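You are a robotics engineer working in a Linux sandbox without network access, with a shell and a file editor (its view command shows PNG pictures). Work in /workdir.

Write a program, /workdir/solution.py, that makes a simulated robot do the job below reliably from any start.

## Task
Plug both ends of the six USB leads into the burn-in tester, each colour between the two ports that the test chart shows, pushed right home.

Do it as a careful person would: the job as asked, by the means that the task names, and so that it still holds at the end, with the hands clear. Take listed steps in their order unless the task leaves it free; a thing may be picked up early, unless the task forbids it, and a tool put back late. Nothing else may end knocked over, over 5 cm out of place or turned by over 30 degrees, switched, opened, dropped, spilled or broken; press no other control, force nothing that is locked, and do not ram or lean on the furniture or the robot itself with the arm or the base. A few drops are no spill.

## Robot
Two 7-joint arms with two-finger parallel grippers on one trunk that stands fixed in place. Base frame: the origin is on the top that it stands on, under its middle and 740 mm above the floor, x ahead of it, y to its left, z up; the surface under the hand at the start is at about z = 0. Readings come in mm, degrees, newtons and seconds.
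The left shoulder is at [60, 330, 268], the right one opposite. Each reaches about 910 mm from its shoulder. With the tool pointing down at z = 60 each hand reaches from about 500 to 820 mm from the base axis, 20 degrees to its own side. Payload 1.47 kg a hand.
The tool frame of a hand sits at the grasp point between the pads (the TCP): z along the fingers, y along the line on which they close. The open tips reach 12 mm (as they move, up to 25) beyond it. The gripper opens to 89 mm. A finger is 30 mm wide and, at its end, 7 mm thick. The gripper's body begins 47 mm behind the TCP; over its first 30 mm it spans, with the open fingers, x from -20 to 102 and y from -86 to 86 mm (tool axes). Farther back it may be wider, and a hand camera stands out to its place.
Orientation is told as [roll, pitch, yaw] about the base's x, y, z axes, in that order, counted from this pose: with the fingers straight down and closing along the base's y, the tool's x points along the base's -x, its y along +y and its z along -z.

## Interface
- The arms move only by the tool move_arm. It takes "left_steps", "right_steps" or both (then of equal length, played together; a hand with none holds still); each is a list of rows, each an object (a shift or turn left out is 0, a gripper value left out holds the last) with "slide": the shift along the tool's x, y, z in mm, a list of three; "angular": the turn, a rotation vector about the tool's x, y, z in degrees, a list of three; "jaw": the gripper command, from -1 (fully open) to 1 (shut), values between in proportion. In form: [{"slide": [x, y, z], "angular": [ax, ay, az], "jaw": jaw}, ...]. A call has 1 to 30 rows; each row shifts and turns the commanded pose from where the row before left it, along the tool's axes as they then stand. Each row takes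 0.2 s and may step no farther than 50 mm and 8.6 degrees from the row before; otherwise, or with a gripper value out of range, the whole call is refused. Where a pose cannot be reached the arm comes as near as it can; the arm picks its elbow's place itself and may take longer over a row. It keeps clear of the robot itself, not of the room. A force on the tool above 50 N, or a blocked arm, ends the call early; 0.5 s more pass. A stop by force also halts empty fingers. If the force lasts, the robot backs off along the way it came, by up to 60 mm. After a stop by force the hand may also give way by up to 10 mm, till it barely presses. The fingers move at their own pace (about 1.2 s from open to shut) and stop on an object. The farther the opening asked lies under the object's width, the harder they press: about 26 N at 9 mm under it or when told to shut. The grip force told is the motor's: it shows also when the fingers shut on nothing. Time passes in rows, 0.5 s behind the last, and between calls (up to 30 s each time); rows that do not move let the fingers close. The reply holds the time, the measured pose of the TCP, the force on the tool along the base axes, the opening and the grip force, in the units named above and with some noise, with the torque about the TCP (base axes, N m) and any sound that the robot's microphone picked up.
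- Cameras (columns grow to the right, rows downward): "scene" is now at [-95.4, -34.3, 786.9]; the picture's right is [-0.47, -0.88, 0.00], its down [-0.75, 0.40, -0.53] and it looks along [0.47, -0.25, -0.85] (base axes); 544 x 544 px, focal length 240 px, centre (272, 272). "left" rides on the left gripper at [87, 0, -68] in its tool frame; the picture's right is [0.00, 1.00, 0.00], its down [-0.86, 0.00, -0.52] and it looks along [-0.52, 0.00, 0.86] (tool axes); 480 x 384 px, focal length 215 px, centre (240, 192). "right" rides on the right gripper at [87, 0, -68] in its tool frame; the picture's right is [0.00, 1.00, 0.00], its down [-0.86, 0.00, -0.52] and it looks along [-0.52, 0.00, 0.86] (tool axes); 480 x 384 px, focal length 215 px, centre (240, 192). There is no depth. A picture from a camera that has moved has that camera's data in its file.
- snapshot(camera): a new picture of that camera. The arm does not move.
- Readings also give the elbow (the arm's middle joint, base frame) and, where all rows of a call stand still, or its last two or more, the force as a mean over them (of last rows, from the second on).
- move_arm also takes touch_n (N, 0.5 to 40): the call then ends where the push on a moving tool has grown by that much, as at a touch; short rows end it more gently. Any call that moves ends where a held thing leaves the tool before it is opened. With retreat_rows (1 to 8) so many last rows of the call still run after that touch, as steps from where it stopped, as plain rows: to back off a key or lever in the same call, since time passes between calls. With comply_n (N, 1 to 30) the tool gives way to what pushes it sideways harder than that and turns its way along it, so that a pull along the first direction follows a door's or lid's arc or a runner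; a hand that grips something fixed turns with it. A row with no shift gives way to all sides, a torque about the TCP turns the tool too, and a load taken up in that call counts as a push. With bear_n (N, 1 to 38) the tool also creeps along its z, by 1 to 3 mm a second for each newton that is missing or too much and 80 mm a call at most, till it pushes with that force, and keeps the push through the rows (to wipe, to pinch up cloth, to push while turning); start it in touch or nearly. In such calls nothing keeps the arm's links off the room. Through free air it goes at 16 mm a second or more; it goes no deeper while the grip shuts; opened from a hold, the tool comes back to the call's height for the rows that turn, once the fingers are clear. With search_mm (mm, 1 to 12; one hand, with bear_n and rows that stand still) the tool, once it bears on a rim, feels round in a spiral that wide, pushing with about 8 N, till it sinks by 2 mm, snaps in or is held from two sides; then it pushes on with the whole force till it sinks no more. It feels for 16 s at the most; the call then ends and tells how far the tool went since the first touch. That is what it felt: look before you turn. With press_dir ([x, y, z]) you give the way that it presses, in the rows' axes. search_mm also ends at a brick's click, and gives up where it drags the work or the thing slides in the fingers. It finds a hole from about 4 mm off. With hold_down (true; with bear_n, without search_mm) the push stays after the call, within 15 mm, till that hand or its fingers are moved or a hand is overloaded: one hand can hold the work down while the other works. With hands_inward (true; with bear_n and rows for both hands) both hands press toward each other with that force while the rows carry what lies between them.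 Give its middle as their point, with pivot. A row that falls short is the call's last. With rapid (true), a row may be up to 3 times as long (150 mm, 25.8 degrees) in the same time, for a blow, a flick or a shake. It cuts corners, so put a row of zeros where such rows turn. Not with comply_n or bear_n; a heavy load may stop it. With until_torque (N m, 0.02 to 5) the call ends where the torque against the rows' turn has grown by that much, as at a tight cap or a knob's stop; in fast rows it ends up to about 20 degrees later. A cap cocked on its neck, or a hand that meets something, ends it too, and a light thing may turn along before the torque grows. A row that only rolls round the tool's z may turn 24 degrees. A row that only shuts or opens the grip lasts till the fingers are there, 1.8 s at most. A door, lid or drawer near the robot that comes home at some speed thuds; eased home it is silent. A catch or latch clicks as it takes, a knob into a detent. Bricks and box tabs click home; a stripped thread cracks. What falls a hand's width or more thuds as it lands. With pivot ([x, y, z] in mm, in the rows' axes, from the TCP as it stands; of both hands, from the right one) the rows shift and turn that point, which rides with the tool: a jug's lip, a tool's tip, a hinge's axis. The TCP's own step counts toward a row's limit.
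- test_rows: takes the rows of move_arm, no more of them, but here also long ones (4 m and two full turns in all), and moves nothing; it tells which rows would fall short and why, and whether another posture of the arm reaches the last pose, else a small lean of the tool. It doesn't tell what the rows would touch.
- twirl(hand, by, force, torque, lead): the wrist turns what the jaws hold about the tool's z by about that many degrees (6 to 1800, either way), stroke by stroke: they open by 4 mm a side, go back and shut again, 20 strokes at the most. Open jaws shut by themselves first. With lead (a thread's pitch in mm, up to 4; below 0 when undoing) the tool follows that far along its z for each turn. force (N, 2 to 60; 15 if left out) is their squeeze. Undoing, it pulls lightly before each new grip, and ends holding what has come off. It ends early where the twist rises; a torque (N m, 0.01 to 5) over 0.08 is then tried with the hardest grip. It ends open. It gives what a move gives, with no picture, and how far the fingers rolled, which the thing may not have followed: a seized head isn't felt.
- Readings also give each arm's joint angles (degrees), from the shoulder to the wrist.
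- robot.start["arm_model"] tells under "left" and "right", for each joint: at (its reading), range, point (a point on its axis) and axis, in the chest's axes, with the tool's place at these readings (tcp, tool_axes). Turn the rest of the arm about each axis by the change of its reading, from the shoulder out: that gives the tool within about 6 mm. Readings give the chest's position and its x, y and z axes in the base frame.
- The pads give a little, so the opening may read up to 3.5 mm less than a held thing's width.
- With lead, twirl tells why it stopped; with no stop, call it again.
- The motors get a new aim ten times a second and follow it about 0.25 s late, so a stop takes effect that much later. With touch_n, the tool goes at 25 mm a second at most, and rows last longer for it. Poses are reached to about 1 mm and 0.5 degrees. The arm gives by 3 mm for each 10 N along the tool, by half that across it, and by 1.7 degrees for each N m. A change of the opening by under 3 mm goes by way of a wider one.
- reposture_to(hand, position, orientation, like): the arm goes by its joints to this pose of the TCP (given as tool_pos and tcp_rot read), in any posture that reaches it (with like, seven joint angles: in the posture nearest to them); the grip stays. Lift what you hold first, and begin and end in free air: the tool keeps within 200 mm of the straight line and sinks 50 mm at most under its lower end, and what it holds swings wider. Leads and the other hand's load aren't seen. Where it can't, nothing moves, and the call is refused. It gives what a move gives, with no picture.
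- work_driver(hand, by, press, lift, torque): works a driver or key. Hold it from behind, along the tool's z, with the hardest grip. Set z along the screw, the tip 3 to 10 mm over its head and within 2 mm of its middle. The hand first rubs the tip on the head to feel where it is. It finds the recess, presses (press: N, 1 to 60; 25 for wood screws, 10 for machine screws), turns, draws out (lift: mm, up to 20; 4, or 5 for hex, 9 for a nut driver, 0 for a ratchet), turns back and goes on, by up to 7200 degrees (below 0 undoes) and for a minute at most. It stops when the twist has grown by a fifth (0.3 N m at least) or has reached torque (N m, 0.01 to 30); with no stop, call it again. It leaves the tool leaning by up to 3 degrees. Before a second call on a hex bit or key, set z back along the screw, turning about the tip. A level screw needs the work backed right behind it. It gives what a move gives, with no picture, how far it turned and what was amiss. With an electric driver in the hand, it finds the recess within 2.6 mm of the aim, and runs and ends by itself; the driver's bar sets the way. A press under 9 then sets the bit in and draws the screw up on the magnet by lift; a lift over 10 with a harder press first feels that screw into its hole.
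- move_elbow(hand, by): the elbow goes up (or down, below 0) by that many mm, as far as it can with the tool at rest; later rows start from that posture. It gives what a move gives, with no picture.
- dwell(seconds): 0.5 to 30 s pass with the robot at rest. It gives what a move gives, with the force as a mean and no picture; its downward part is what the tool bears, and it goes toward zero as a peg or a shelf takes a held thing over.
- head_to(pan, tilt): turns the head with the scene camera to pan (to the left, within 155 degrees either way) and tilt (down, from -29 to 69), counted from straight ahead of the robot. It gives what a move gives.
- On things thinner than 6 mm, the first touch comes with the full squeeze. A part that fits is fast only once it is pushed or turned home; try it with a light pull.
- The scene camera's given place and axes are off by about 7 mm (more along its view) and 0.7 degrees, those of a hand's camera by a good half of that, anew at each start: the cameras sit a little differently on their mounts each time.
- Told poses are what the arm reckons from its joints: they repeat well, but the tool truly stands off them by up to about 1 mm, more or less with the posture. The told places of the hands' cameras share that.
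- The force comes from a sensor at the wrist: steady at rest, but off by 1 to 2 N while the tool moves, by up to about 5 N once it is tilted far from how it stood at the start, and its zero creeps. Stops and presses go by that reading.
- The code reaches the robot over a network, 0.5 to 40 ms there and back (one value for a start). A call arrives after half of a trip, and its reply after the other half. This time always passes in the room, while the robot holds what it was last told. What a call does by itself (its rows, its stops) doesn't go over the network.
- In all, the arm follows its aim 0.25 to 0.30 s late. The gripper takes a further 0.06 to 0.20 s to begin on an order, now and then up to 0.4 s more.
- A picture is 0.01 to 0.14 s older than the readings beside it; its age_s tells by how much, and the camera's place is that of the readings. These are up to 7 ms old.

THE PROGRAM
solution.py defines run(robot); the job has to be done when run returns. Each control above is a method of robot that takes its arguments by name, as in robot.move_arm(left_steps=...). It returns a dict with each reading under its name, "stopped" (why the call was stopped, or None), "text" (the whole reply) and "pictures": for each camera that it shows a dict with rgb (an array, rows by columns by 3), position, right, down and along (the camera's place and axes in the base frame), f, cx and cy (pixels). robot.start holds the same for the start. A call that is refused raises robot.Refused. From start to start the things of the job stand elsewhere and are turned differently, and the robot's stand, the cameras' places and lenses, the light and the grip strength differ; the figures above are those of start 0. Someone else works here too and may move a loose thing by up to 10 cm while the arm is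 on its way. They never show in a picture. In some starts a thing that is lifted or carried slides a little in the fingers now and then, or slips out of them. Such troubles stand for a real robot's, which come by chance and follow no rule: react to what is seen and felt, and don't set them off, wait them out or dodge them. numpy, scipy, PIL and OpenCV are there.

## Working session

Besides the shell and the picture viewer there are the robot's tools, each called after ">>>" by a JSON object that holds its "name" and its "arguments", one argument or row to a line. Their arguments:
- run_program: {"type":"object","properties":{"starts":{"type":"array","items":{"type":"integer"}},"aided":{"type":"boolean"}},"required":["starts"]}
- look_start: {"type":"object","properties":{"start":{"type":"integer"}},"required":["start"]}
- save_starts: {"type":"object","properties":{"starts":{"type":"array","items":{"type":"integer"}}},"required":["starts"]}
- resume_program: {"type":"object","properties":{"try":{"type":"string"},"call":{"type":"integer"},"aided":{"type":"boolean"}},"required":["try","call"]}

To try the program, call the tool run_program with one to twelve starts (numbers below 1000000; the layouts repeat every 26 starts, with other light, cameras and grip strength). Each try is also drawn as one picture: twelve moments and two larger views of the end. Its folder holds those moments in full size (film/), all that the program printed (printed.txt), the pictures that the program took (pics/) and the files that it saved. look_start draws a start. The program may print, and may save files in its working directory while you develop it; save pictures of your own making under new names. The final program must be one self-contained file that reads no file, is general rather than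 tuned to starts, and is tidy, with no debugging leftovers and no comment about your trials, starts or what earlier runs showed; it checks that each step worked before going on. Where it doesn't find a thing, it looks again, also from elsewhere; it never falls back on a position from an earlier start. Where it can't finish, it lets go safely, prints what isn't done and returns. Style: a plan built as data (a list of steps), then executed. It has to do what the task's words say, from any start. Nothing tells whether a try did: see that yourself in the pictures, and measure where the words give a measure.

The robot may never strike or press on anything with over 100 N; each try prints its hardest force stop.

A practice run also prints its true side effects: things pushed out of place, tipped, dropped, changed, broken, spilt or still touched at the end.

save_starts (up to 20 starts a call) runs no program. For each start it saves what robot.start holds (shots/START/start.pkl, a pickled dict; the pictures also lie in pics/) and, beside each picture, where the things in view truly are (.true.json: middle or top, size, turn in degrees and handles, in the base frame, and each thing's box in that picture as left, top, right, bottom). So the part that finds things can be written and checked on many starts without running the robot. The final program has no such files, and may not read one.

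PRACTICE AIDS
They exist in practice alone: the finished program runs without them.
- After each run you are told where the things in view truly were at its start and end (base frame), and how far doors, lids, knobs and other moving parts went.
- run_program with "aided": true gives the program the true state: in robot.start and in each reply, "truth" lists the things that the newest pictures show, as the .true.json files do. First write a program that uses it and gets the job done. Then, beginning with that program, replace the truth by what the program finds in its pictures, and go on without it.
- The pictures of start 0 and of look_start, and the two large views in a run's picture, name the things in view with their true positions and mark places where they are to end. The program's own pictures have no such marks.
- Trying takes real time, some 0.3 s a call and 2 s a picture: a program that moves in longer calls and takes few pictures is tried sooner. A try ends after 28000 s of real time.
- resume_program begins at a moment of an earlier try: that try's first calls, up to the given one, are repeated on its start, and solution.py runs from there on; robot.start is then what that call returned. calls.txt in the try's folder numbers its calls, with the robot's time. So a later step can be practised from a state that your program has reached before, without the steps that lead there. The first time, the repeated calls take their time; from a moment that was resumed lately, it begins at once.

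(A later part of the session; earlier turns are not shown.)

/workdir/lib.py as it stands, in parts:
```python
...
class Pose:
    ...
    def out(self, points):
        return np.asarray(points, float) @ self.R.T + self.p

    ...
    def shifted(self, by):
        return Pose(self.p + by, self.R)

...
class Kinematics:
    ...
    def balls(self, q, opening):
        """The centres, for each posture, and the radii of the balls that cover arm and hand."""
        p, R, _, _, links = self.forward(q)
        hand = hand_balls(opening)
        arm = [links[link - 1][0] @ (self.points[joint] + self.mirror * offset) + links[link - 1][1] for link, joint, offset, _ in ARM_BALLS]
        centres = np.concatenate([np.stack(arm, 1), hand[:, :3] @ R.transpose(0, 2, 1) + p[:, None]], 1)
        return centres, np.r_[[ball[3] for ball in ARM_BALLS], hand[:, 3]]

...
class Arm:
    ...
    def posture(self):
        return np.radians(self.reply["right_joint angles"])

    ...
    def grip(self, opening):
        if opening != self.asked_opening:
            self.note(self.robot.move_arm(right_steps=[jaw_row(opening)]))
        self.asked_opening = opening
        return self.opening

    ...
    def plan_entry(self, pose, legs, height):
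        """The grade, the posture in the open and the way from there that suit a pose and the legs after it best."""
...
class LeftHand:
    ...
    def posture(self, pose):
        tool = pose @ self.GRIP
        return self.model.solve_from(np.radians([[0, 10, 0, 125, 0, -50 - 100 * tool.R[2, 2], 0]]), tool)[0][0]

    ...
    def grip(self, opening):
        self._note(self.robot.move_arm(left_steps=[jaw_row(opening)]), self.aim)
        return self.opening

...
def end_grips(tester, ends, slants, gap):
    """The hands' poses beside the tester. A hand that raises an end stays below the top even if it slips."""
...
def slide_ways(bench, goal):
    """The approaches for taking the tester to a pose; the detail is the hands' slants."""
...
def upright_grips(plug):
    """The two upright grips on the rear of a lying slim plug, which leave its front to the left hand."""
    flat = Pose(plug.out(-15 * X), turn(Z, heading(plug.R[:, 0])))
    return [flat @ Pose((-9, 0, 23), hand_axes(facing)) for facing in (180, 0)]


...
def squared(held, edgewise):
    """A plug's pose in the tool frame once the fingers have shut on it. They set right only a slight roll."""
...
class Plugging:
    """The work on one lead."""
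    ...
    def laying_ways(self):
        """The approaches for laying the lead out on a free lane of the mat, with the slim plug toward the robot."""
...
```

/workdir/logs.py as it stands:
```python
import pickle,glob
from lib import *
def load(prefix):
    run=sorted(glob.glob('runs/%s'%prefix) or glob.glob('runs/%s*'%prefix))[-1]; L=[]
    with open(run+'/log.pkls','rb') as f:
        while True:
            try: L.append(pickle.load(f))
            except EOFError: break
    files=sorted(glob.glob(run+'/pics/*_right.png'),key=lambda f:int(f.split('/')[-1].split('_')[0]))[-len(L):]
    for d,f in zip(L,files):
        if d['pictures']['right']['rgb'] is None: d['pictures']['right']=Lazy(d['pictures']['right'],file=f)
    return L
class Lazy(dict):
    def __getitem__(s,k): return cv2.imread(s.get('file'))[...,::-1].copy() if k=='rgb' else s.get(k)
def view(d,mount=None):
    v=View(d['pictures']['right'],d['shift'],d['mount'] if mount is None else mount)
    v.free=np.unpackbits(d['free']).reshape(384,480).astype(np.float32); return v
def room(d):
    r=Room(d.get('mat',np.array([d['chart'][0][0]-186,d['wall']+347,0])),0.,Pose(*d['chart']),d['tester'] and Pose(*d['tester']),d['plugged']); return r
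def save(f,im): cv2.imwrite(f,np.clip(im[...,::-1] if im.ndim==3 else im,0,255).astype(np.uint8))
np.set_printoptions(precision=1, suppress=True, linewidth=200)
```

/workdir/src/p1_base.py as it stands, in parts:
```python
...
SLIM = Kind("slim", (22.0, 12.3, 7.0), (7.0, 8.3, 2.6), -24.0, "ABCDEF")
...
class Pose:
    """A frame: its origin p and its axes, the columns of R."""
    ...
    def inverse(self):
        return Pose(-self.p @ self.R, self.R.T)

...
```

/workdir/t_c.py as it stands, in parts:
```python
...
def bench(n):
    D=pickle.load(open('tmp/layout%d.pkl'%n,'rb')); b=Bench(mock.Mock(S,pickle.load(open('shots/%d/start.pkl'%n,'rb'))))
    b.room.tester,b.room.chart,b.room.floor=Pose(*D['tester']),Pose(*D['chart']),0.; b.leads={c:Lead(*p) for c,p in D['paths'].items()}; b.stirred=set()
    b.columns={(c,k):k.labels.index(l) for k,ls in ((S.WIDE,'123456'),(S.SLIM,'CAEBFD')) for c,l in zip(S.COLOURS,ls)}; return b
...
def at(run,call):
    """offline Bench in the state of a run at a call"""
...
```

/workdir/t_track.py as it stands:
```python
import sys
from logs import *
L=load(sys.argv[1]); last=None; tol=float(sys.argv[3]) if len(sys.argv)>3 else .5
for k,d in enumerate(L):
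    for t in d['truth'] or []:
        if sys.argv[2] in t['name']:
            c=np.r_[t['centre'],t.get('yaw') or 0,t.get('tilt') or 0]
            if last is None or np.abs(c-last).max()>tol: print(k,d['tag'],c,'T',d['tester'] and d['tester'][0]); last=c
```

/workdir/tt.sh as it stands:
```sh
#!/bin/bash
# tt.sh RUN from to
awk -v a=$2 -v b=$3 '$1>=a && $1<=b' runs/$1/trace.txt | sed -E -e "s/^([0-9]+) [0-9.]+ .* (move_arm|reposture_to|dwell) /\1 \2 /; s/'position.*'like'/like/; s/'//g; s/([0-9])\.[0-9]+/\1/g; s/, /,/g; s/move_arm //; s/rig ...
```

```bash
cd /workdir; export OMP_NUM_THREADS=1 OPENBLAS_NUM_THREADS=1; cat > t1.py <<'E'
from t_c import *
import time
b=at('045_start212',1040); w=Plugging(b,'red'); b.leads={}; b.room.other_arm=None
w.gripped=SLIM; P=Pose((200,-500,3.5)); w.held=squared(upright_grips(P)[0].inverse()@P,False)
for g in (0,1):
  w.held=squared(upright_grips(P)[g].inverse()@P,False); print(w.held.p,w.held.R[:,0])
  for x in list(w.laying_ways())[:6]: print(x.detail[0].p,x.detail[-1].p,round(b.arm.plan_entry(x.pose,x.legs,x.height)[0]),why.why(S,b.arm,x.pose,x.legs)[:130])
E
python t1.py; cat src/p1_base.py | sed -n 1,125p
```

```text
[-24.   0.  23.] [-1.  0.  0.]
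[ 351.4 -215.5  336.5] [ 181.4 -215.5   30.5] -1 2 J6 leg1 [ 351 -215 336 ] q[ 100 34 -112 105 -149 -89 163 ] | 2 J7 leg0 [ 351 -215 336 ] q[ 103 28 -110 104 -154 -87 169 ]
[ 351.4 -215.5  339.3] [ 181.4 -215.5   33.3] 4 6 J4 leg1 [ 181 -215 33 ] q[ 90 -59 -82 171 -55 66 70 ] | 3 self0 leg1 [ 181 -215 33 ] q[ 2 -25 36 173 34 50 7 ]
[ 351.4 -235.5  336.5] [ 181.4 -235.5   30.5] -1688 6 J6 leg0 [ 351 -235 336 ] q[ 110 -24 -68 105 157 -85 -134 ] | 1 J5 leg1 [ 351 -235 246 ] q[ 94 -9 -69 117 170 -66 -151 ]
[ 351.4 -235.5  339.3] [ 181.4 -235.5   33.3] 1 6 J4 leg1 [ 181 -235 33 ] q[ 86 -77 -86 171 -65 83 73 ] | -3 self0 leg1 [ 181 -235 33 ] q[ 0 -28 34 175 32 52 4 ]
[ 351.4 -335.5  336.5] [ 181.4 -335.5   30.5] -1 -13 self4 leg1 [ 181 -335 60 ] q[ 55 -29 -39 171 149 -36 -134 ] | -43 self3 leg1 [ 181 -335 30 ] q[ -52 -15 36 170 -157 -24 143 ]
[ 351.4 -335.5  339.3] [ 181.4 -335.5   33.3] 4 5 J4 leg1 [ 181 -335 33 ] q[ 57 -104 -89 172 -74 117 55 ] | 1 J2 leg1 [ 181 -335 63 ] q[ 61 -111 -80 170 -65 123 60 ]
[24.  0. 23.] [1. 0. 0.]
[ 351.4 -215.5  336.5] [ 181.4 -215.5   30.5] -1506 7 J6 leg0 [ 351 -215 336 ] q[ 109 21 -108 103 -160 -84 -3 ] | -1 J5 leg1 [ 351 -215 246 ] q[103 -8 -75 116 172 -66 31 ]
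[ 351.4 -215.5  343.4] [ 181.4 -215.5   37.4] -1 -14 self0 leg1 [ 181 -215 37 ] q[ 95 -9 5 177 128 -24 149 ] | -43 self3 leg1 [ 181 -215 37 ] q[ 30 -15 59 171 154 -17 112 ]
[ 351.4 -235.5  336.5] [ 181.4 -235.5   30.5] -1452 6 J6 leg0 [ 351 -235 336 ] q[ 105 25 -112 105 -156 -85 -11 ] | -1 J5 leg1 [ 351 -235 246 ] q[ 91 -8 -67 117 172 -66 28 ]
[ 351.4 -235.5  343.4] [ 181.4 -235.5   37.4] -1 -32 self3 leg1 [ 181 -235 37 ] q[106 -13 -5 181 126 -26 153 ] | -32 self0 leg1 [ 181 -235 37 ] q[ 96 -13 5 180 129 -24 149 ]
[ 351.4 -335.5  336.5] [ 181.4 -335.5   30.5] -1 -47 column19 leg1 [ 181 -335 120 ] q[ 49 -40 -31 166 155 -52 40 ] | -49 self3 leg1 [ 181 -335 30 ] q[ -56 -16 39 171 -154 -24 -42 
[ 351.4 -335.5  343.4] [ 181.4 -335.5   37.4] -1 -750 miss leg1 [ 181 -335 37 ] q[ -14 -44 -7 181 -174 -20 -26 ]
"""Plugs the six USB leads into the burn-in tester as the test chart shows.

The right arm does the work. Lengths are in mm, in the base frame unless said otherwise.
"""
from contextlib import suppress
from copy import copy
from dataclasses import dataclass, field, replace
from itertools import product

import cv2
import numpy as np
from scipy import ndimage, sparse
from scipy.optimize import least_squares, linear_sum_assignment
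from scipy.sparse.csgraph import dijkstra
from scipy.spatial.distance import cdist
from scipy.spatial.transform import Rotation

cv2.setNumThreads(1)

X, Y, Z = np.eye(3)
COLOURS = ("red", "yellow", "green", "blue", "white", "black")


@dataclass(frozen=True)
class Kind:
    """One of a lead's two plugs, and the row of ports that takes it."""
    name: str
    body: tuple    # length, width, thickness of the moulding
    shell: tuple   # the same of the metal end
    row: float     # the row's place across the tester
    labels: str


WIDE = Kind("wide", (23.0, 16.0, 8.4), (12.0, 12.0, 4.5), 24.0, "123456")
SLIM = Kind("slim", (22.0, 12.3, 7.0), (7.0, 8.3, 2.6), -24.0, "ABCDEF")
CABLE_LENGTH = 240.0
CABLE_RADIUS = 2.0
TESTER_SIZE = np.array([240.0, 120.0, 50.0])
PORT_COLUMNS = np.arange(6) * 38.0 - 95.0
CHART_SIZE = (420.0, 305.0)
CHART_LEAN = 30.0
MAT_SIZE = np.array([340.0, 570.0])
FINGER_REACH = 25.7        # of the nearly shut fingers, beyond the TCP
FINGER_HALF_WIDTH = 15.0
CAMERA_PLACE = np.array([86.3, 0.0, -66.4])    # in the tool frame
CAMERA_AXES = np.array([[0.0, -0.857, -0.515], [1.0, 0.0, 0.0], [0.0, -0.515, 0.857]])


class Trouble(Exception):
    """A step did not work out; the text says why."""


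class NoWay(Trouble):
    """The arm has no room for a move, and has not begun it."""


class FellShort(Trouble):
    """The arm came only near to a pose, without touching anything."""


class Caught(Trouble):
    """A lead does not come along."""


class Unplugged(Trouble):
    """A plug is not in the port into which it was pushed."""

    def __init__(self, work):
        super().__init__(f"a {work.colour} plug is not in its port")
        self.work = work


# ---------------------------------------------------------------- geometry

def unit(v):
    v = np.asarray(v, float)
    return v / np.maximum(np.linalg.norm(v, axis=-1, keepdims=True), 1e-9)


def norm(v):
    return np.linalg.norm(v, axis=-1)


def turn(axis, degrees):
    return Rotation.from_rotvec(np.asarray(axis) * np.radians(degrees)).as_matrix()


def rotvec(matrix):
    return Rotation.from_matrix(matrix).as_rotvec()


def heading(v):
    return float(np.degrees(np.arctan2(v[1], v[0])))


def toward(degrees):
    return np.array([np.cos(np.radians(degrees)), np.sin(np.radians(degrees)), 0.0])


def wrap(degrees):
    return (degrees + 180.0) % 360.0 - 180.0


def box_distance(points, low, high):
    """Signed distance from points to an axis-aligned box."""
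    d = np.maximum(np.asarray(low) - points, points - np.asarray(high))
    return norm(np.maximum(d, 0)) + np.minimum(d.max(-1), 0)


class Pose:
    """A frame: its origin p and its axes, the columns of R."""

    def __init__(self, p=(0, 0, 0), R=np.eye(3)):
        self.p, self.R = np.array(p, float), np.array(R, float)

    def __matmul__(self, other):
        return Pose(self.out(other.p), self.R @ other.R)

    def out(self, points):
        return np.asarray(points, float) @ self.R.T + self.p

    def into(self, points):
        return (np.asarray(points, float) - self.p) @ self.R

    def inverse(self):
```

```bash
cd /workdir; export OMP_NUM_THREADS=1 OPENBLAS_NUM_THREADS=1; python t_track.py 045_start223 'tester' 6 2>&1 | cut -c1-150 | head -30; grep -n "slide \|slid " runs/045_start223/notes.txt | head -12 | cut -c1-120;  grep " pop" runs/045_start223/trace.txt | cut -c1-260
```

```text
2 measure the tester 30 [ 271. -329.   26.  -84.    1.] T [ 282.2 -326.4   50. ]
70 red lead: get the tester out of the way 991 [ 263. -482.   25.  -83.    0.] T [ 264.5 -482.2   48.8]
116 white lead: get the tester out of the way 1558 [ 243. -434.   25.  -66.    0.] T [ 244.1 -433.4   48.5]
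32:slide [ -11. -149.    0.] [ True False] (20, 4, -15)
42:slid [ 1.7 -0.5 -1.1] 1
50:slide [12. 41.  0.] [False False] (20, 4, -15)
51:slide [12. 41.  0.] [False False] (20, 4, -15)
52:slide [12. 41.  0.] [False False] (20, 4, -15)
53:slide [12. 41.  0.] [False False] (20, 4, -15)
54:slide [12. 41.  0.] [False False] (20, 4, -15)
55:slide [12. 41.  0.] [False False] (20, 4, -15)
56:slide [12. 41.  0.] [False False] (20, 4, -15)
57:slide [12. 41.  0.] [False False] (20, 4, -15)
58:slide [12. 41.  0.] [False False] (20, 4, -15)
59:slide [ 28. 105.   1.] [False  True] (20, 4, -15)
708 1261.3 red lead: move the left arm aside move_arm {'left_steps': 12} -> [367.3, -370.8, 370.4] [0.5, -30.8, -171.5] q [3, -6, -5, 100, -7, 116, -12] F [1.2, 1.5, 0.0] w 25.0 L [150.5, -83.1, 509.4] [1.0, -0.4, -0.9] 24.0 [74, -44, 4, 160, 2, -26, -89] pop 
```

View /workdir/runs/045_start223/film.png

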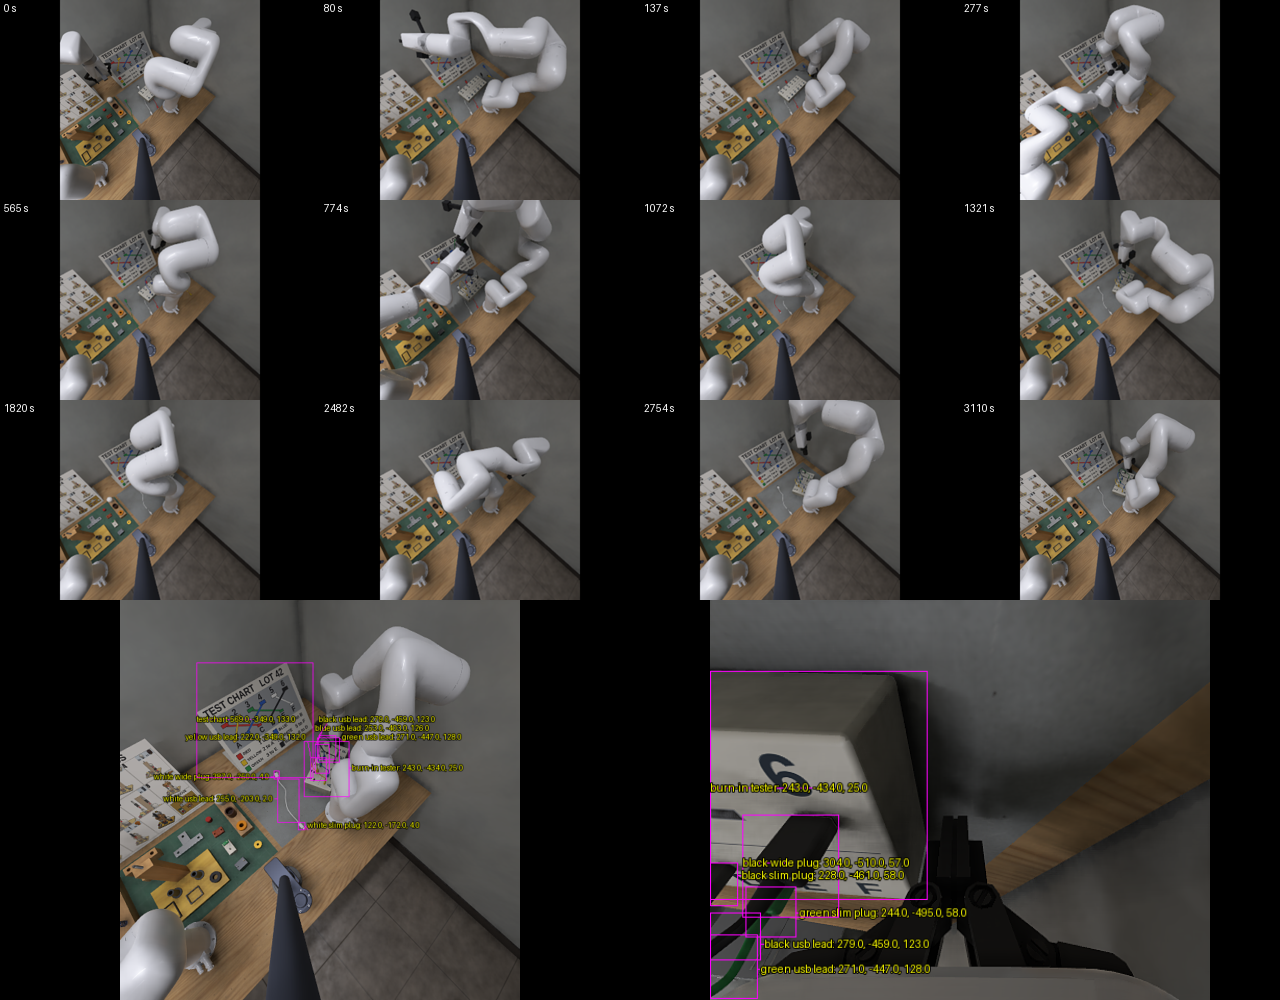

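```bash
cd /workdir; export OMP_NUM_THREADS=1 OPENBLAS_NUM_THREADS=1; ./tt.sh 045_start223 660 709 200; sed -n 43,49p runs/045_start223/notes.txt | cut -c1-200
```

```text
660 {R6,bear_n: 22} -> [295,-380,80] [0,-31,-171] q [2,-3,-8,147,-9,67,-8] F [-3,-2,15] w 16 snap  
661 {R2} -> [295,-380,81] [0,-31,-171] q [2,-3,-8,148,-9,66,-8] F [-1,-2,9] w 16   
662 {R2} -> [295,-380,81] [0,-30,-171] q [2,-4,-8,148,-9,66,-8] F [1,-1,1] w 16   
663 {R1} -> [295,-379,81] [0,-30,-171] q [2,-4,-8,148,-9,66,-8] F [1,0,0] w 22   
664 {R1} -> [295,-380,82] [0,-30,-171] q [2,-4,-8,148,-9,66,-8] F [1,1,-0] w 22   
665 {R1} -> [295,-380,82] [0,-30,-171] q [2,-4,-8,148,-9,66,-8] F [0,-0,0] w 16   
666 {R6,bear_n: 25} -> [296,-381,81] [0,-31,-171] q [2,-3,-8,147,-9,67,-8] F [-2,-1,21] w 16   
667 {R2} -> [296,-381,82] [0,-31,-171] q [2,-4,-7,148,-9,66,-8] F [-0,-1,10] w 16   
668 {R2} -> [295,-381,82] [0,-30,-171] q [2,-4,-8,148,-9,66,-8] F [3,0,0] w 16   
669 {R1} -> [294,-380,82] [0,-30,-171] q [2,-4,-8,148,-9,66,-8] F [1,1,-0] w 25   
670 {R12} -> [366,-370,263] [0,-30,-171] q [3,-6,-5,118,-7,99,-10] F [0,1,0] w 25   
671 {L2} -> [366,-370,263] [0,-31,-171] q [3,-6,-5,118,-7,99,-10] F [0,1,-0] w 25 L [217,-375,241] [0,-0,-1] 6 [75,46,4,106,1,-62,-148]   
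672 {R1} -> [366,-370,263] [0,-31,-171] q [3,-6,-5,118,-7,99,-10] F [0,1,-0] w 22   
673 {R4} -> [368,-370,370] [0,-30,-171] q [3,-6,-5,100,-7,116,-11] F [1,1,-0] w 22   
674 {R2} -> [367,-370,369] [0,-31,-171] q [3,-6,-5,100,-7,116,-11] F [0,1,0] w 22   
675 {R2} -> [367,-370,369] [0,-31,-171] q [3,-6,-5,100,-7,116,-11] F [0,1,0] w 22   
676 {R2} -> [367,-370,369] [0,-31,-171] q [3,-6,-5,100,-7,116,-11] F [0,1,0] w 22   
677 {R2} -> [367,-370,369] [0,-31,-171] q [3,-6,-5,100,-7,116,-11] F [0,1,-0] w 22   
678 {R2} -> [367,-370,369] [0,-31,-171] q [3,-6,-5,100,-7,116,-11] F [1,1,0] w 22   
679 {R1} -> [367,-370,369] [0,-31,-171] q [3,-6,-5,100,-7,116,-11] F [1,1,0] w 25   
680 {R1} -> [367,-370,369] [0,-31,-171] q [3,-6,-5,100,-7,116,-11] F [1,1,0] w 25   
681 {L2} -> [367,-370,369] [0,-31,-171] q [3,-6,-5,100,-7,116,-11] F [1,1,0] w 25 L [217,-375,241] [1,-0,-0] 6 [75,46,4,106,1,-62,-148]   
682 {R1} -> [367,-369,369] [0,-31,-171] q [3,-6,-5,100,-7,116,-11] F [1,1,0] w 22   
683 {R2} -> [367,-369,369] [0,-31,-171] q [3,-6,-5,100,-7,116,-11] F [1,1,0] w 22   
684 {R2} -> [367,-369,369] [0,-31,-171] q [3,-6,-5,100,-7,116,-11] F [1,1,0] w 22   
685 {R2} -> [367,-369,369] [0,-31,-171] q [3,-6,-5,100,-7,116,-11] F [1,1,0] w 22   
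686 {R2} -> [367,-369,369] [0,-31,-171] q [3,-6,-5,100,-7,116,-11] F [1,1,0] w 22   
687 {R2} -> [367,-369,369] [0,-31,-171] q [3,-6,-5,100,-7,116,-11] F [1,1,-0] w 22   
688 {R2} -> [367,-369,369] [0,-31,-171] q [3,-6,-5,100,-7,116,-11] F [1,1,-0] w 22   
689 {R2} -> [367,-369,369] [0,-31,-171] q [3,-6,-5,100,-7,116,-11] F [1,1,-0] w 22   
690 {R1} -> [367,-369,369] [0,-31,-171] q [3,-6,-5,100,-7,116,-11] F [1,1,-0] w 25   
691 {R1} -> [367,-371,370] [0,-30,-171] q [3,-6,-5,100,-7,117,-12] F [1,1,-0] w 25   
692 {L2} -> [367,-371,370] [0,-31,-171] q [3,-6,-5,100,-7,117,-12] F [1,1,-0] w 25 L [217,-375,241] [1,-0,-1] 6 [75,46,4,106,1,-62,-148]   
693 {R1} -> [367,-371,370] [0,-30,-171] q [3,-6,-5,100,-7,116,-12] F [1,1,0] w 22   
694 {R2} -> [367,-371,370] [0,-30,-171] q [3,-6,-5,100,-7,116,-12] F [1,1,0] w 22   
695 {R2} -> [367,-371,370] [0,-30,-171] q [3,-6,-5,100,-7,116,-12] F [1,1,0] w 22   
696 {R2} -> [367,-371,370] [0,-30,-171] q [3,-6,-5,100,-7,116,-12] F [1,1,0] w 22   
697 {R2} -> [367,-371,370] [0,-30,-171] q [3,-6,-5,100,-7,116,-12] F [1,1,0] w 22   
698 {R2} -> [367,-371,370] [0,-30,-171] q [3,-6,-5,100,-7,116,-12] F [1,1,0] w 22   
699 {R2} -> [367,-371,370] [0,-30,-171] q [3,-6,-5,100,-7,116,-12] F [1,1,0] w 22   
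700 {R2} -> [367,-371,370] [0,-30,-171] q [3,-6,-5,100,-7,116,-12] F [1,1,0] w 22   
701 {R1} -> [367,-371,370] [0,-30,-171] q [3,-6,-5,100,-7,116,-12] F [1,1,-0] w 25   
702 {R1} -> [367,-371,370] [0,-30,-171] q [3,-6,-5,100,-7,116,-12] F [1,1,-0] w 25   
703 {L1} -> [367,-371,370] [0,-30,-171] q [3,-6,-5,100,-7,116,-12] F [1,1,-0] w 25 L [217,-375,241] [0,-0,-1] 24 [75,46,4,106,1,-62,-148]   
704 {L13} -> [367,-371,370] [0,-30,-171] q [3,-6,-5,100,-7,116,-12] F [1,1,0] w 25 L [217,-375,241] [1,-0,-1] 24 [75,46,4,106,1,-62,-148]   
705 {L3} -> [367,-370,370] [0,-30,-171] q [3,-6,-5,100,-7,116,-12] F [1,1,0] w 25 L [217,-331,240] [0,-0,-1] 24 [74,41,3,117,0,-68,-147]   
706 {R1} -> [367,-371,370] [0,-30,-171] q [3,-6,-5,100,-7,116,-12] F [1,1,-0] w 25   
707 {L1} -> [367,-371,370] [0,-30,-171] q [3,-6,-5,100,-7,116,-12] F [1,1,-0] w 25 L [217,-331,240] [0,-0,-1] 24 [74,41,3,117,0,-68,-147]   
708 {L12} -> [367,-370,370] [0,-30,-171] q [3,-6,-5,100,-7,116,-12] F [1,1,0] w 25 L [150,-83,509] [1,-0,-0] 24 [74,-44,4,160,2,-26,-89] pop  
709 RP {like: [-14,-43,3,159,6,-26,-93]} -> [367,-370,370] [0,-30,-171] q [3,-6,-5,100,-7,116,-12] F [1,2,0] w 25 L [471,429,509] [1,-0,-1] 24 [-14,-44,2,160,6,-27,-94]   
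red drag 3.2 [ 189. -266.   26.] [ 0.  0. -1.] [ 80. 140.   0.] -> [ 205. -126.    4.] call 571
red lying 0.72 0.34 [1.2 0.3 1.8] t90 [0. 0. 1.]
refused it found no way there; nothing moved [-50.  -1. 100.  77. -18. 113.  39.] [-57. -24.  56.  88.  -5. 118.  -6.] [369. -70. 470.] [ 371. -299.  475.]
red hang 0.57 [-1.8 -0.1 -0.9] t1 [-2. -9.  4.] 19
red take 0 30
red held [-1.7  0.2 -1.1] t0
red wide 3.9 12.1 ['snap'] [0.4 0.8] 5.8 17s 
```

```bash
cd /workdir; export OMP_NUM_THREADS=1 OPENBLAS_NUM_THREADS=1; ./tt.sh 045_start223 804 813 200; cat > t1.py <<'E'
from t_c import *
import time,re
b=at('045_start223',808)
for call in (704,705,808,809):
  l=[l for l in open('runs/045_start223/trace.txt') if int(l.split()[0])==call][0]
  if ' L [' not in l: continue
  qr=np.radians(eval(re.search(r' q (\[.*?\])',l).group(1))); ql=np.radians(eval(re.findall(r'(\[[-\d, ]+\])',l)[-1]))
  cr,rr=b.arm.model.balls(qr[None],0); cl,rl=b.left.model.balls(ql[None],0)
  D=cdist(cr[0],cl[0])-rr[:,None]-rl
  print(call,[(tuple(map(int,np.unravel_index(k,D.shape))),round(D.flat[k])) for k in np.argsort(D.ravel())[:5]])
T=b.room.tester; goal=T.shifted((12,41,0)); b.arm.grip(0)
for w in slide_ways(b,goal): print(w.detail,round(b.arm.plan_entry(w.pose,w.legs,w.height)[0]),np.degrees(b.left.posture(end_grips(T,[0,0],w.detail,14)[0])).round(),(end_grips(T,[0,0],w.detail,14)[0]@b.left.GRIP).p)
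E
python t1.py
```

```text
804 {R9,touch_n: 6} -> [299,-570,40] [-4,-15,-154] q [63,-21,-104,144,-43,51,-31] F [1,1,0] w 0   
805 {L1} -> [298,-570,40] [-4,-15,-154] q [63,-21,-104,144,-43,51,-31] F [1,1,0] w 0 L [471,429,509] [0,-0,-1] 0 [-15,-44,4,160,6,-27,-93]   
806 RP {like: [80,-43,3,159,6,-26,-93]} -> [298,-570,40] [-4,-15,-154] q [63,-21,-104,144,-43,51,-31] F [1,1,0] w 0 L [125,-88,510] [0,-1,-1] 0 [78,-44,4,160,3,-26,-90]   
807 {L30} -> [298,-570,40] [-4,-15,-154] q [63,-21,-104,144,-43,51,-31] F [1,1,0] w 0 L [146,-93,396] [0,-0,-1] 0 [56,-25,19,119,5,65,10]   
808 {L27} -> [299,-570,40] [-4,-15,-154] q [63,-21,-104,144,-43,51,-31] F [1,1,0] w 0 L [182,-298,218] [1,-1,-0] 0 [45,26,42,98,-31,46,124]   
809 {L30} -> [298,-570,40] [-4,-15,-154] q [63,-21,-104,144,-43,51,-31] F [1,1,0] w 0 L [145,-94,395] [0,-1,-0] 0 [60,-25,16,119,4,65,-20]   
810 {L26} -> [298,-570,40] [-4,-15,-154] q [63,-21,-104,144,-43,51,-31] F [1,1,0] w 0 L [125,-88,509] [0,-0,-1] 0 [80,-44,3,160,4,-26,-92]   
811 {L1} -> [298,-570,40] [-4,-15,-154] q [63,-21,-104,144,-43,51,-31] F [1,1,0] w 0 L [125,-88,509] [0,-0,-1] 24 [80,-44,3,160,4,-26,-92]   
812 RP {like: [-14,-43,3,159,6,-26,-93]} -> [298,-570,40] [-4,-15,-154] q [63,-21,-104,144,-43,51,-31] F [1,1,0] w 0 L [471,429,509] [0,-0,-1] 24 [-15,-44,3,160,4,-27,-92]   
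813 {R1} -> [298,-570,40] [-4,-15,-154] q [63,-21,-104,144,-43,51,-31] F [1,1,0] w 25   
704 [((2, 19), 35), ((1, 24), 39), ((2, 18), 42), ((0, 23), 42), ((0, 24), 43)]
705 [((2, 24), 45), ((1, 23), 48), ((1, 24), 48), ((2, 20), 51), ((2, 19), 53)]
808 [((0, 20), 37), ((0, 29), 41), ((0, 22), 43), ((0, 35), 45), ((0, 28), 47)]
809 [((4, 32), 180), ((5, 32), 184), ((4, 33), 187), ((4, 25), 189), ((5, 25), 189)]
(20, 20, -15) -1 [ 83.  37.  -4. 106.  -7.  18. 111.] [ 183.3 -298.    36.8]
(20, 20, 0) -1 [ 83.  37.  -4. 106.  -7.  18. 111.] [ 183.3 -298.    36.8]
(20, 20, -30) -1 [ 83.  37.  -4. 106.  -7.  18. 111.] [ 183.3 -298.    36.8]
(27, 20, -15) -1 [ 88.  37. -10. 112. -10.   6. 116.] [ 182.2 -295.7   34.9]
(27, 20, 0) -1 [ 88.  37. -10. 112. -10.   6. 116.] [ 182.2 -295.7   34.9]
(27, 20, -30) -1 [ 88.  37. -10. 112. -10.   6. 116.] [ 182.2 -295.7   34.9]
(42, 20, -15) -1 [106.  43. -28. 121.  -5. -20. 121.] [ 180.3 -291.5   29.8]
(42, 20, 0) -1 [106.  43. -28. 121.  -5. -20. 121.] [ 180.3 -291.5   29.8]
(42, 20, -30) -1 [106.  43. -28. 121.  -5. -20. 121.] [ 180.3 -291.5   29.8]
(4, 20, -15) -1 [ 79.  43.  -0.  87.  -1.  45. 104.] [ 183.9 -299.5   39.9]
(4, 20, 0) -1 [ 79.  43.  -0.  87.  -1.  45. 104.] [ 183.9 -299.5   39.9]
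(4, 20, -30) -1 [ 79.  43.  -0.  87.  -1.  45. 104.] [ 183.9 -299.5   39.9]
(20, 4, -15) 18 [ 83.  37.  -4. 106.  -7.  18. 111.] [ 183.3 -298.    36.8]
(20, 4, 0) 18 [ 83.  37.  -4. 106.  -7.  18. 111.] [ 183.3 -298.    36.8]
(20, 4, -30) 14 [ 83.  37.  -4. 106.  -7.  18. 111.] [ 183.3 -298.    36.8]
(27, 4, -15) 17 [ 88.  37. -10. 112. -10.   6. 116.] [ 182.2 -295.7   34.9]
(27, 4, 0) 16 [ 88.  37. -10. 112. -10.   6. 116.] [ 182.2 -295.7   34.9]
(27, 4, -30) 14 [ 88.  37. -10. 112. -10.   6. 116.] [ 182.2 -295.7   34.9]
(42, 4, -15) 18 [106.  43. -28. 121.  -5. -20. 121.] [ 180.3 -291.5   29.8]
(42, 4, 0) 16 [106.  43. -28. 121.  -5. -20. 121.] [ 180.3 -291.5   29.8]
(42, 4, -30) 14 [106.  43. -28. 121.  -5. -20. 121.] [ 180.3 -291.5   29.8]
(4, 4, -15) 11 [ 79.  43.  -0.  87.  -1.  45. 104.] [ 183.9 -299.5   39.9]
(4, 4, 0) 16 [ 79.  43.  -0.  87.  -1.  45. 104.] [ 183.9 -299.5   39.9]
(4, 4, -30) 4 [ 79.  43.  -0.  87.  -1.  45. 104.] [ 183.9 -299.5   39.9]
```

```bash
cd /workdir; export OMP_NUM_THREADS=1 OPENBLAS_NUM_THREADS=1; cat > t1.py <<'E'
from t_c import *
import time,re,glob
b=bench(0); out=[]
for f in sorted(glob.glob('runs/04[25]*/trace.txt')+glob.glob('runs/036*/trace.txt')):
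 for l in open(f):
  if ' L [' not in l: continue
  m=re.search(r' L (\[.*?\]) (\[.*?\]) ([\d.]+) (\[.*?\])',l)
  qr=np.radians(eval(re.search(r' q (\[.*?\])',l).group(1))); ql=np.radians(eval(m.group(4)))
  cr,rr=b.arm.model.balls(qr[None],0); cl,rl=b.left.model.balls(ql[None],float(m.group(3)))
  D=(cdist(cr[0],cl[0])-rr[:,None]-rl)[:4]; k=D.argmin()
  out.append((round(D.min()),tuple(map(int,np.unravel_index(k,D.shape))),f[5:17],l.split()[0],re.search(r'\d ([a-z].*?) (move_arm|reposture)',l).group(1)[-26:],m.group(1)))
seen_=set()
for o in sorted(out):
  k=o[2],o[4]
  if k not in seen_ and o[0]<62: print(*o)
  seen_.add(k)
E
python t1.py | head -40
```

```text
24 (2, 19) 042_start171 953  the tester out of the way [253.4, -318.5, 100.9]
25 (2, 17) 042_start178 112 d: take the slim plug back [257.5, -449.5, 236.9]
26 (2, 17) 042_start178 97 : bring the wide plug down [257.5, -449.5, 236.4]
26 (2, 24) 042_start174 502 : bring the wide plug down [282.4, -322.0, 237.4]
29 (2, 17) 042_start175 513 d: take the slim plug back [270.9, -490.1, 235.9]
29 (2, 24) 042_start174 516 d: take the slim plug back [282.3, -321.8, 236.9]
30 (2, 19) 042_start160 69  the tester out of the way [245.1, -298.7, 100.3]
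30 (2, 19) 042_start181 379 : bring the wide plug down [276.8, -395.5, 237.8]
30 (2, 19) 045_start212 82  the tester out of the way [244.6, -299.1, 100.1]
31 (2, 17) 036_start152 112 d: take the slim plug back [256.7, -449.2, 236.0]
31 (2, 17) 042_start175 499 : bring the wide plug down [271.0, -490.0, 235.7]
32 (2, 16) 042_start178 77 : give it to the left hand [275.5, -433.6, 429.8]
32 (2, 17) 036_start152 102 : bring the wide plug down [257.1, -449.4, 236.7]
33 (1, 24) 045_start223 703 d: move the left arm aside [217.8, -375.9, 241.2]
34 (2, 16) 042_start175 479 : give it to the left hand [285.7, -430.7, 429.3]
34 (2, 19) 045_start223 655 : bring the wide plug down [217.8, -376.0, 241.0]
35 (2, 18) 042_start160 950 put the tester back [235.5, -308.2, 40.0]
35 (2, 19) 045_start223 671 d: take the slim plug back [217.8, -375.9, 241.2]
35 (3, 16) 042_start160 156 : give it to the left hand [294.5, -428.2, 430.1]
35 (3, 17) 036_start145 1263 put the tester back [250.1, -318.9, 100.0]
36 (2, 18) 042_start181 393 d: take the slim plug back [277.3, -394.8, 236.9]
36 (3, 17) 036_start145 522  the tester out of the way [254.2, -329.8, 54.1]
37 (0, 20) 045_start223 808  the tester out of the way [182.8, -298.0, 218.5]
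37 (2, 17) 045_start212 186 : bring the wide plug down [269.2, -469.7, 237.3]
38 (0, 20) 045_start223 1259 put the tester back [182.8, -298.0, 217.1]
38 (2, 17) 042_start160 176 : bring the wide plug down [270.0, -469.5, 236.8]
38 (2, 18) 036_start145 268 : bring the wide plug down [244.7, -411.2, 236.3]
39 (2, 17) 045_start212 202 d: take the slim plug back [269.2, -469.5, 236.0]
40 (2, 17) 042_start160 190 d: take the slim plug back [270.1, -469.7, 235.7]
41 (2, 18) 036_start145 278 d: take the slim plug back [244.9, -411.0, 236.1]
41 (2, 24) 036_start155 546 : bring the wide plug down [252.5, -323.7, 236.3]
42 (3, 16) 036_start152 428 : give it to the left hand [294.0, -408.2, 429.7]
43 (0, 23) 036_start138 206 d: take the slim plug back [232.7, -357.8, 236.4]
43 (2, 17) 042_start171 1195 : bring the wide plug down [277.1, -495.7, 236.4]
44 (2, 16) 042_start175 485 take the hanging wide plug [300.0, -468.0, 426.2]
44 (2, 24) 036_start155 555 d: take the slim plug back [252.7, -323.5, 236.2]
44 (3, 16) 042_start171 1175 : give it to the left hand [295.3, -428.0, 431.0]
44 (3, 16) 045_start223 145 : give it to the left hand [292.0, -407.8, 435.3]
45 (3, 16) 036_start145 249 : give it to the left hand [291.6, -407.3, 434.8]
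45 (3, 16) 045_start212 303 : give it to the left hand [295.1, -398.1, 430.9]
```

```bash
cd /workdir; export OMP_NUM_THREADS=1 OPENBLAS_NUM_THREADS=1; sed -i 's/-rl)\[:4\]/-rl)[:2]/' t1.py; python t1.py | head -16
```

```text
33 (1, 24) 045_start223 703 d: move the left arm aside [217.8, -375.9, 241.2]
37 (0, 20) 045_start223 808  the tester out of the way [182.8, -298.0, 218.5]
37 (1, 24) 045_start223 655 : bring the wide plug down [217.8, -376.0, 241.0]
37 (1, 24) 045_start223 671 d: take the slim plug back [217.8, -375.9, 241.2]
38 (0, 20) 045_start223 1259 put the tester back [182.8, -298.0, 217.1]
43 (0, 23) 036_start138 206 d: take the slim plug back [232.7, -357.8, 236.4]
46 (1, 24) 042_start171 876 : bring the wide plug down [228.2, -360.2, 236.1]
48 (0, 24) 036_start145 285 d: take the slim plug back [245.0, -411.3, 236.0]
50 (1, 18) 042_start178 112 d: take the slim plug back [257.5, -449.5, 236.9]
50 (1, 18) 042_start178 97 : bring the wide plug down [257.5, -449.5, 236.4]
52 (0, 24) 042_start171 193 d: take the slim plug back [246.8, -409.9, 235.9]
53 (1, 19) 036_start145 268 : bring the wide plug down [244.7, -411.2, 236.3]
54 (1, 17) 042_start175 513 d: take the slim plug back [270.9, -490.1, 235.9]
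56 (0, 24) 045_start214 739 d: take the slim plug back [257.1, -374.7, 236.1]
56 (1, 17) 042_start175 499 : bring the wide plug down [271.0, -490.0, 235.7]
56 (1, 18) 036_start152 112 d: take the slim plug back [256.7, -449.2, 236.0]
```

```bash
cd /workdir; ./tt.sh 045_start217 186 208 150; echo; ./tt.sh 045_start217 724 745 150; grep -c refused runs/045_start217/notes.txt; grep -n "slide\|slid " runs/045_start217/notes.txt
```

```text
187 {R7} -> [299,-393,85] [0,0,135] q [-17,-31,3,172,2,40,28] F [-0,-0,0] w 22   
189 {R11} -> [306,-345,84] [0,0,-154] q [2,-32,-7,172,-6,40,-25] F [-0,-0,0] w 22   
191 {R9} -> [435,-274,280] [0,0,-154] q [6,-19,2,128,0,71,-18] F [-0,0,0] w 22   
192 RP {like: [-31,-34,27,128,18,79,-62]} -> [407,-283,330] [2,5,-127] q [-28,-33,25,128,17,78,-61] F [0,0,0] w 22   
193 RP {like: [-68,-48,53,128,37,86,-107]} -> [416,-293,280] [-0,-0,-101] q [-64,-45,52,129,34,84,-104] F [-0,-0,0] w 22   
194 {R7} -> [416,-373,88] [-0,-0,-101] q [-83,-28,78,148,39,46,-115] F [0,-0,-0] w 22   
195 {R1} -> [416,-373,88] [-0,-0,-101] q [-83,-28,78,148,39,46,-115] F [-0,0,0] w 18   
196 {R5} -> [416,-373,44] [-0,-0,-101] q [-98,-23,96,149,41,36,-115] F [-0,0,0] w 18   
197 {R7,touch_n: 3} -> [416,-373,25] [-0,-0,-101] q [-106,-23,106,149,44,32,-117] F [0,-0,0] w 18   
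198 {R1} -> [415,-373,27] [-0,-0,-101] q [-106,-23,105,149,44,33,-117] F [-0,0,0] w 18   
199 {R1} -> [415,-373,27] [-0,-0,-101] q [-106,-23,105,149,44,33,-117] F [0,0,0] w 6   
200 {R23,touch_n: 6} -> [415,-373,248] [-0,-0,-101] q [-71,-40,52,134,31,76,-113] F [-0,-0,-0] w 6   
201 {R7} -> [415,-293,479] [-0,-0,-101] q [-74,-33,48,89,26,112,-99] F [0,-0,0] w 6   
202 {L1} -> [415,-293,479] [-0,-0,-101] q [-74,-33,48,89,26,112,-99] F [-0,0,0] w 6 L [471,429,509] [0,0,0] 23 [-13,-44,3,160,8,-26,-95]   
203 {R2} -> [415,-293,479] [-0,-0,-101] q [-74,-33,48,89,26,112,-99] F [-0,-0,0] w 6   
204 {R2} -> [415,-293,479] [-0,-0,-101] q [-74,-33,48,89,26,112,-99] F [-0,0,0] w 6   
205 RP {like: [-34,-18,33,80,16,110,-50]} -> [404,-223,534] [-0,6,-125] q [-31,-18,31,80,16,110,-49] F [0,0,-0] w 6   
206 RP {like: [6,-3,17,71,7,109,-0]} -> [418,-126,526] [-5,3,-152] q [4,-4,20,71,8,109,-1] F [0,0,0] w 7   
207 RP {like: [44,9,3,62,-0,107,48]} -> [384,24,479] [0,0,-179] q [44,10,5,62,-1,108,48] F [-0,0,0] w 7   
208 {R6} -> [401,43,337] [0,0,-179] q [42,6,6,92,0,82,48] F [0,0,-0] w 7   

724 {R2} -> [365,-275,279] [-5,-29,179] q [-76,-26,68,115,22,107,-15] F [-0,-0,1] w 0   
725 RP {like: [-79,-29,69,114,23,108,-18]} -> [365,-275,279] [-5,-29,179] q [-76,-26,68,115,22,107,-15] F [-0,-0,1] w 0   
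726 {R2} -> [365,-275,279] [-5,-29,179] q [-76,-26,68,115,22,107,-15] F [-0,-0,1] w 0   
727 RP {like: [-79,-29,69,114,23,108,-18]} -> [365,-275,279] [-5,-29,179] q [-76,-26,68,115,22,107,-15] F [-0,-0,1] w 0   
728 {R2} -> [365,-275,279] [-5,-29,179] q [-76,-26,68,115,22,107,-15] F [-0,-0,1] w 0   
729 RP {like: [-79,-29,69,114,23,108,-18]} -> [365,-275,279] [-5,-29,179] q [-76,-26,68,115,22,107,-15] F [-0,0,1] w 0   
730 {R2} -> [365,-275,279] [-5,-29,179] q [-76,-26,68,115,22,107,-15] F [-0,-0,1] w 0   
731 RP {like: [-77,-27,68,114,22,107,-16]} -> [365,-275,279] [-5,-29,179] q [-74,-24,67,115,20,106,-14] F [-1,-0,1] w 0   
732 {R2} -> [365,-275,279] [-5,-29,179] q [-74,-24,67,115,20,106,-14] F [-0,-0,1] w 0   
733 RP {like: [-77,-27,68,114,22,107,-16]} -> [365,-275,279] [-5,-29,179] q [-74,-24,67,115,20,106,-14] F [-0,-0,1] w 0   
734 {R2} -> [365,-275,279] [-5,-29,179] q [-74,-24,67,115,20,106,-14] F [-0,-0,1] w 0   
735 RP {like: [-77,-27,68,114,22,107,-16]} -> [365,-275,279] [-5,-29,179] q [-74,-24,67,115,20,106,-14] F [-0,0,1] w 0   
736 {R2} -> [365,-275,279] [-5,-29,179] q [-74,-24,67,115,20,106,-14] F [-0,-0,1] w 0   
737 RP {like: [-77,-27,68,114,22,107,-16]} -> [365,-275,279] [-5,-29,179] q [-74,-24,67,115,20,106,-14] F [-0,0,1] w 0   
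738 {R1} -> [365,-275,279] [-5,-29,179] q [-74,-24,67,115,20,106,-14] F [-0,-0,1] w 24   
739 {R1} -> [365,-275,280] [-5,-30,-180] q [-74,-24,67,115,20,107,-13] F [-0,-0,1] w 24   
740 {L1} -> [365,-275,280] [-5,-30,-180] q [-74,-24,67,115,20,107,-13] F [-0,-0,0] w 24 L [471,429,509] [0,0,0] 23 [-15,-44,3,160,4,-26,-92]   
741 {R6} -> [275,-163,274] [-0,-0,179] q [-38,-72,44,140,42,102,-11] F [0,0,0] w 24   
743 {R9} -> [278,-169,273] [-0,-0,-130] q [-27,-61,40,142,35,93,-53] F [0,-0,0] w 24   
745 {R2} -> [310,-147,281] [-0,-0,-130] q [-31,-55,46,135,36,90,-51] F [0,0,0] w 24   
5
50:slide [  25. -105.    0.] [ True False] (42, 4, -30)
58:slid [-3.4  0.4 -0.9] 1
75:slide [-13.  51.   0.] [False False] (42, 4, -15)
81:slid [-0.8  0.6 -0.4] 1
82:slide [-13.  50.   1.] [False False] (20, 4, -15)
88:slid [ 1.8  1.1 -1. ] 1
```

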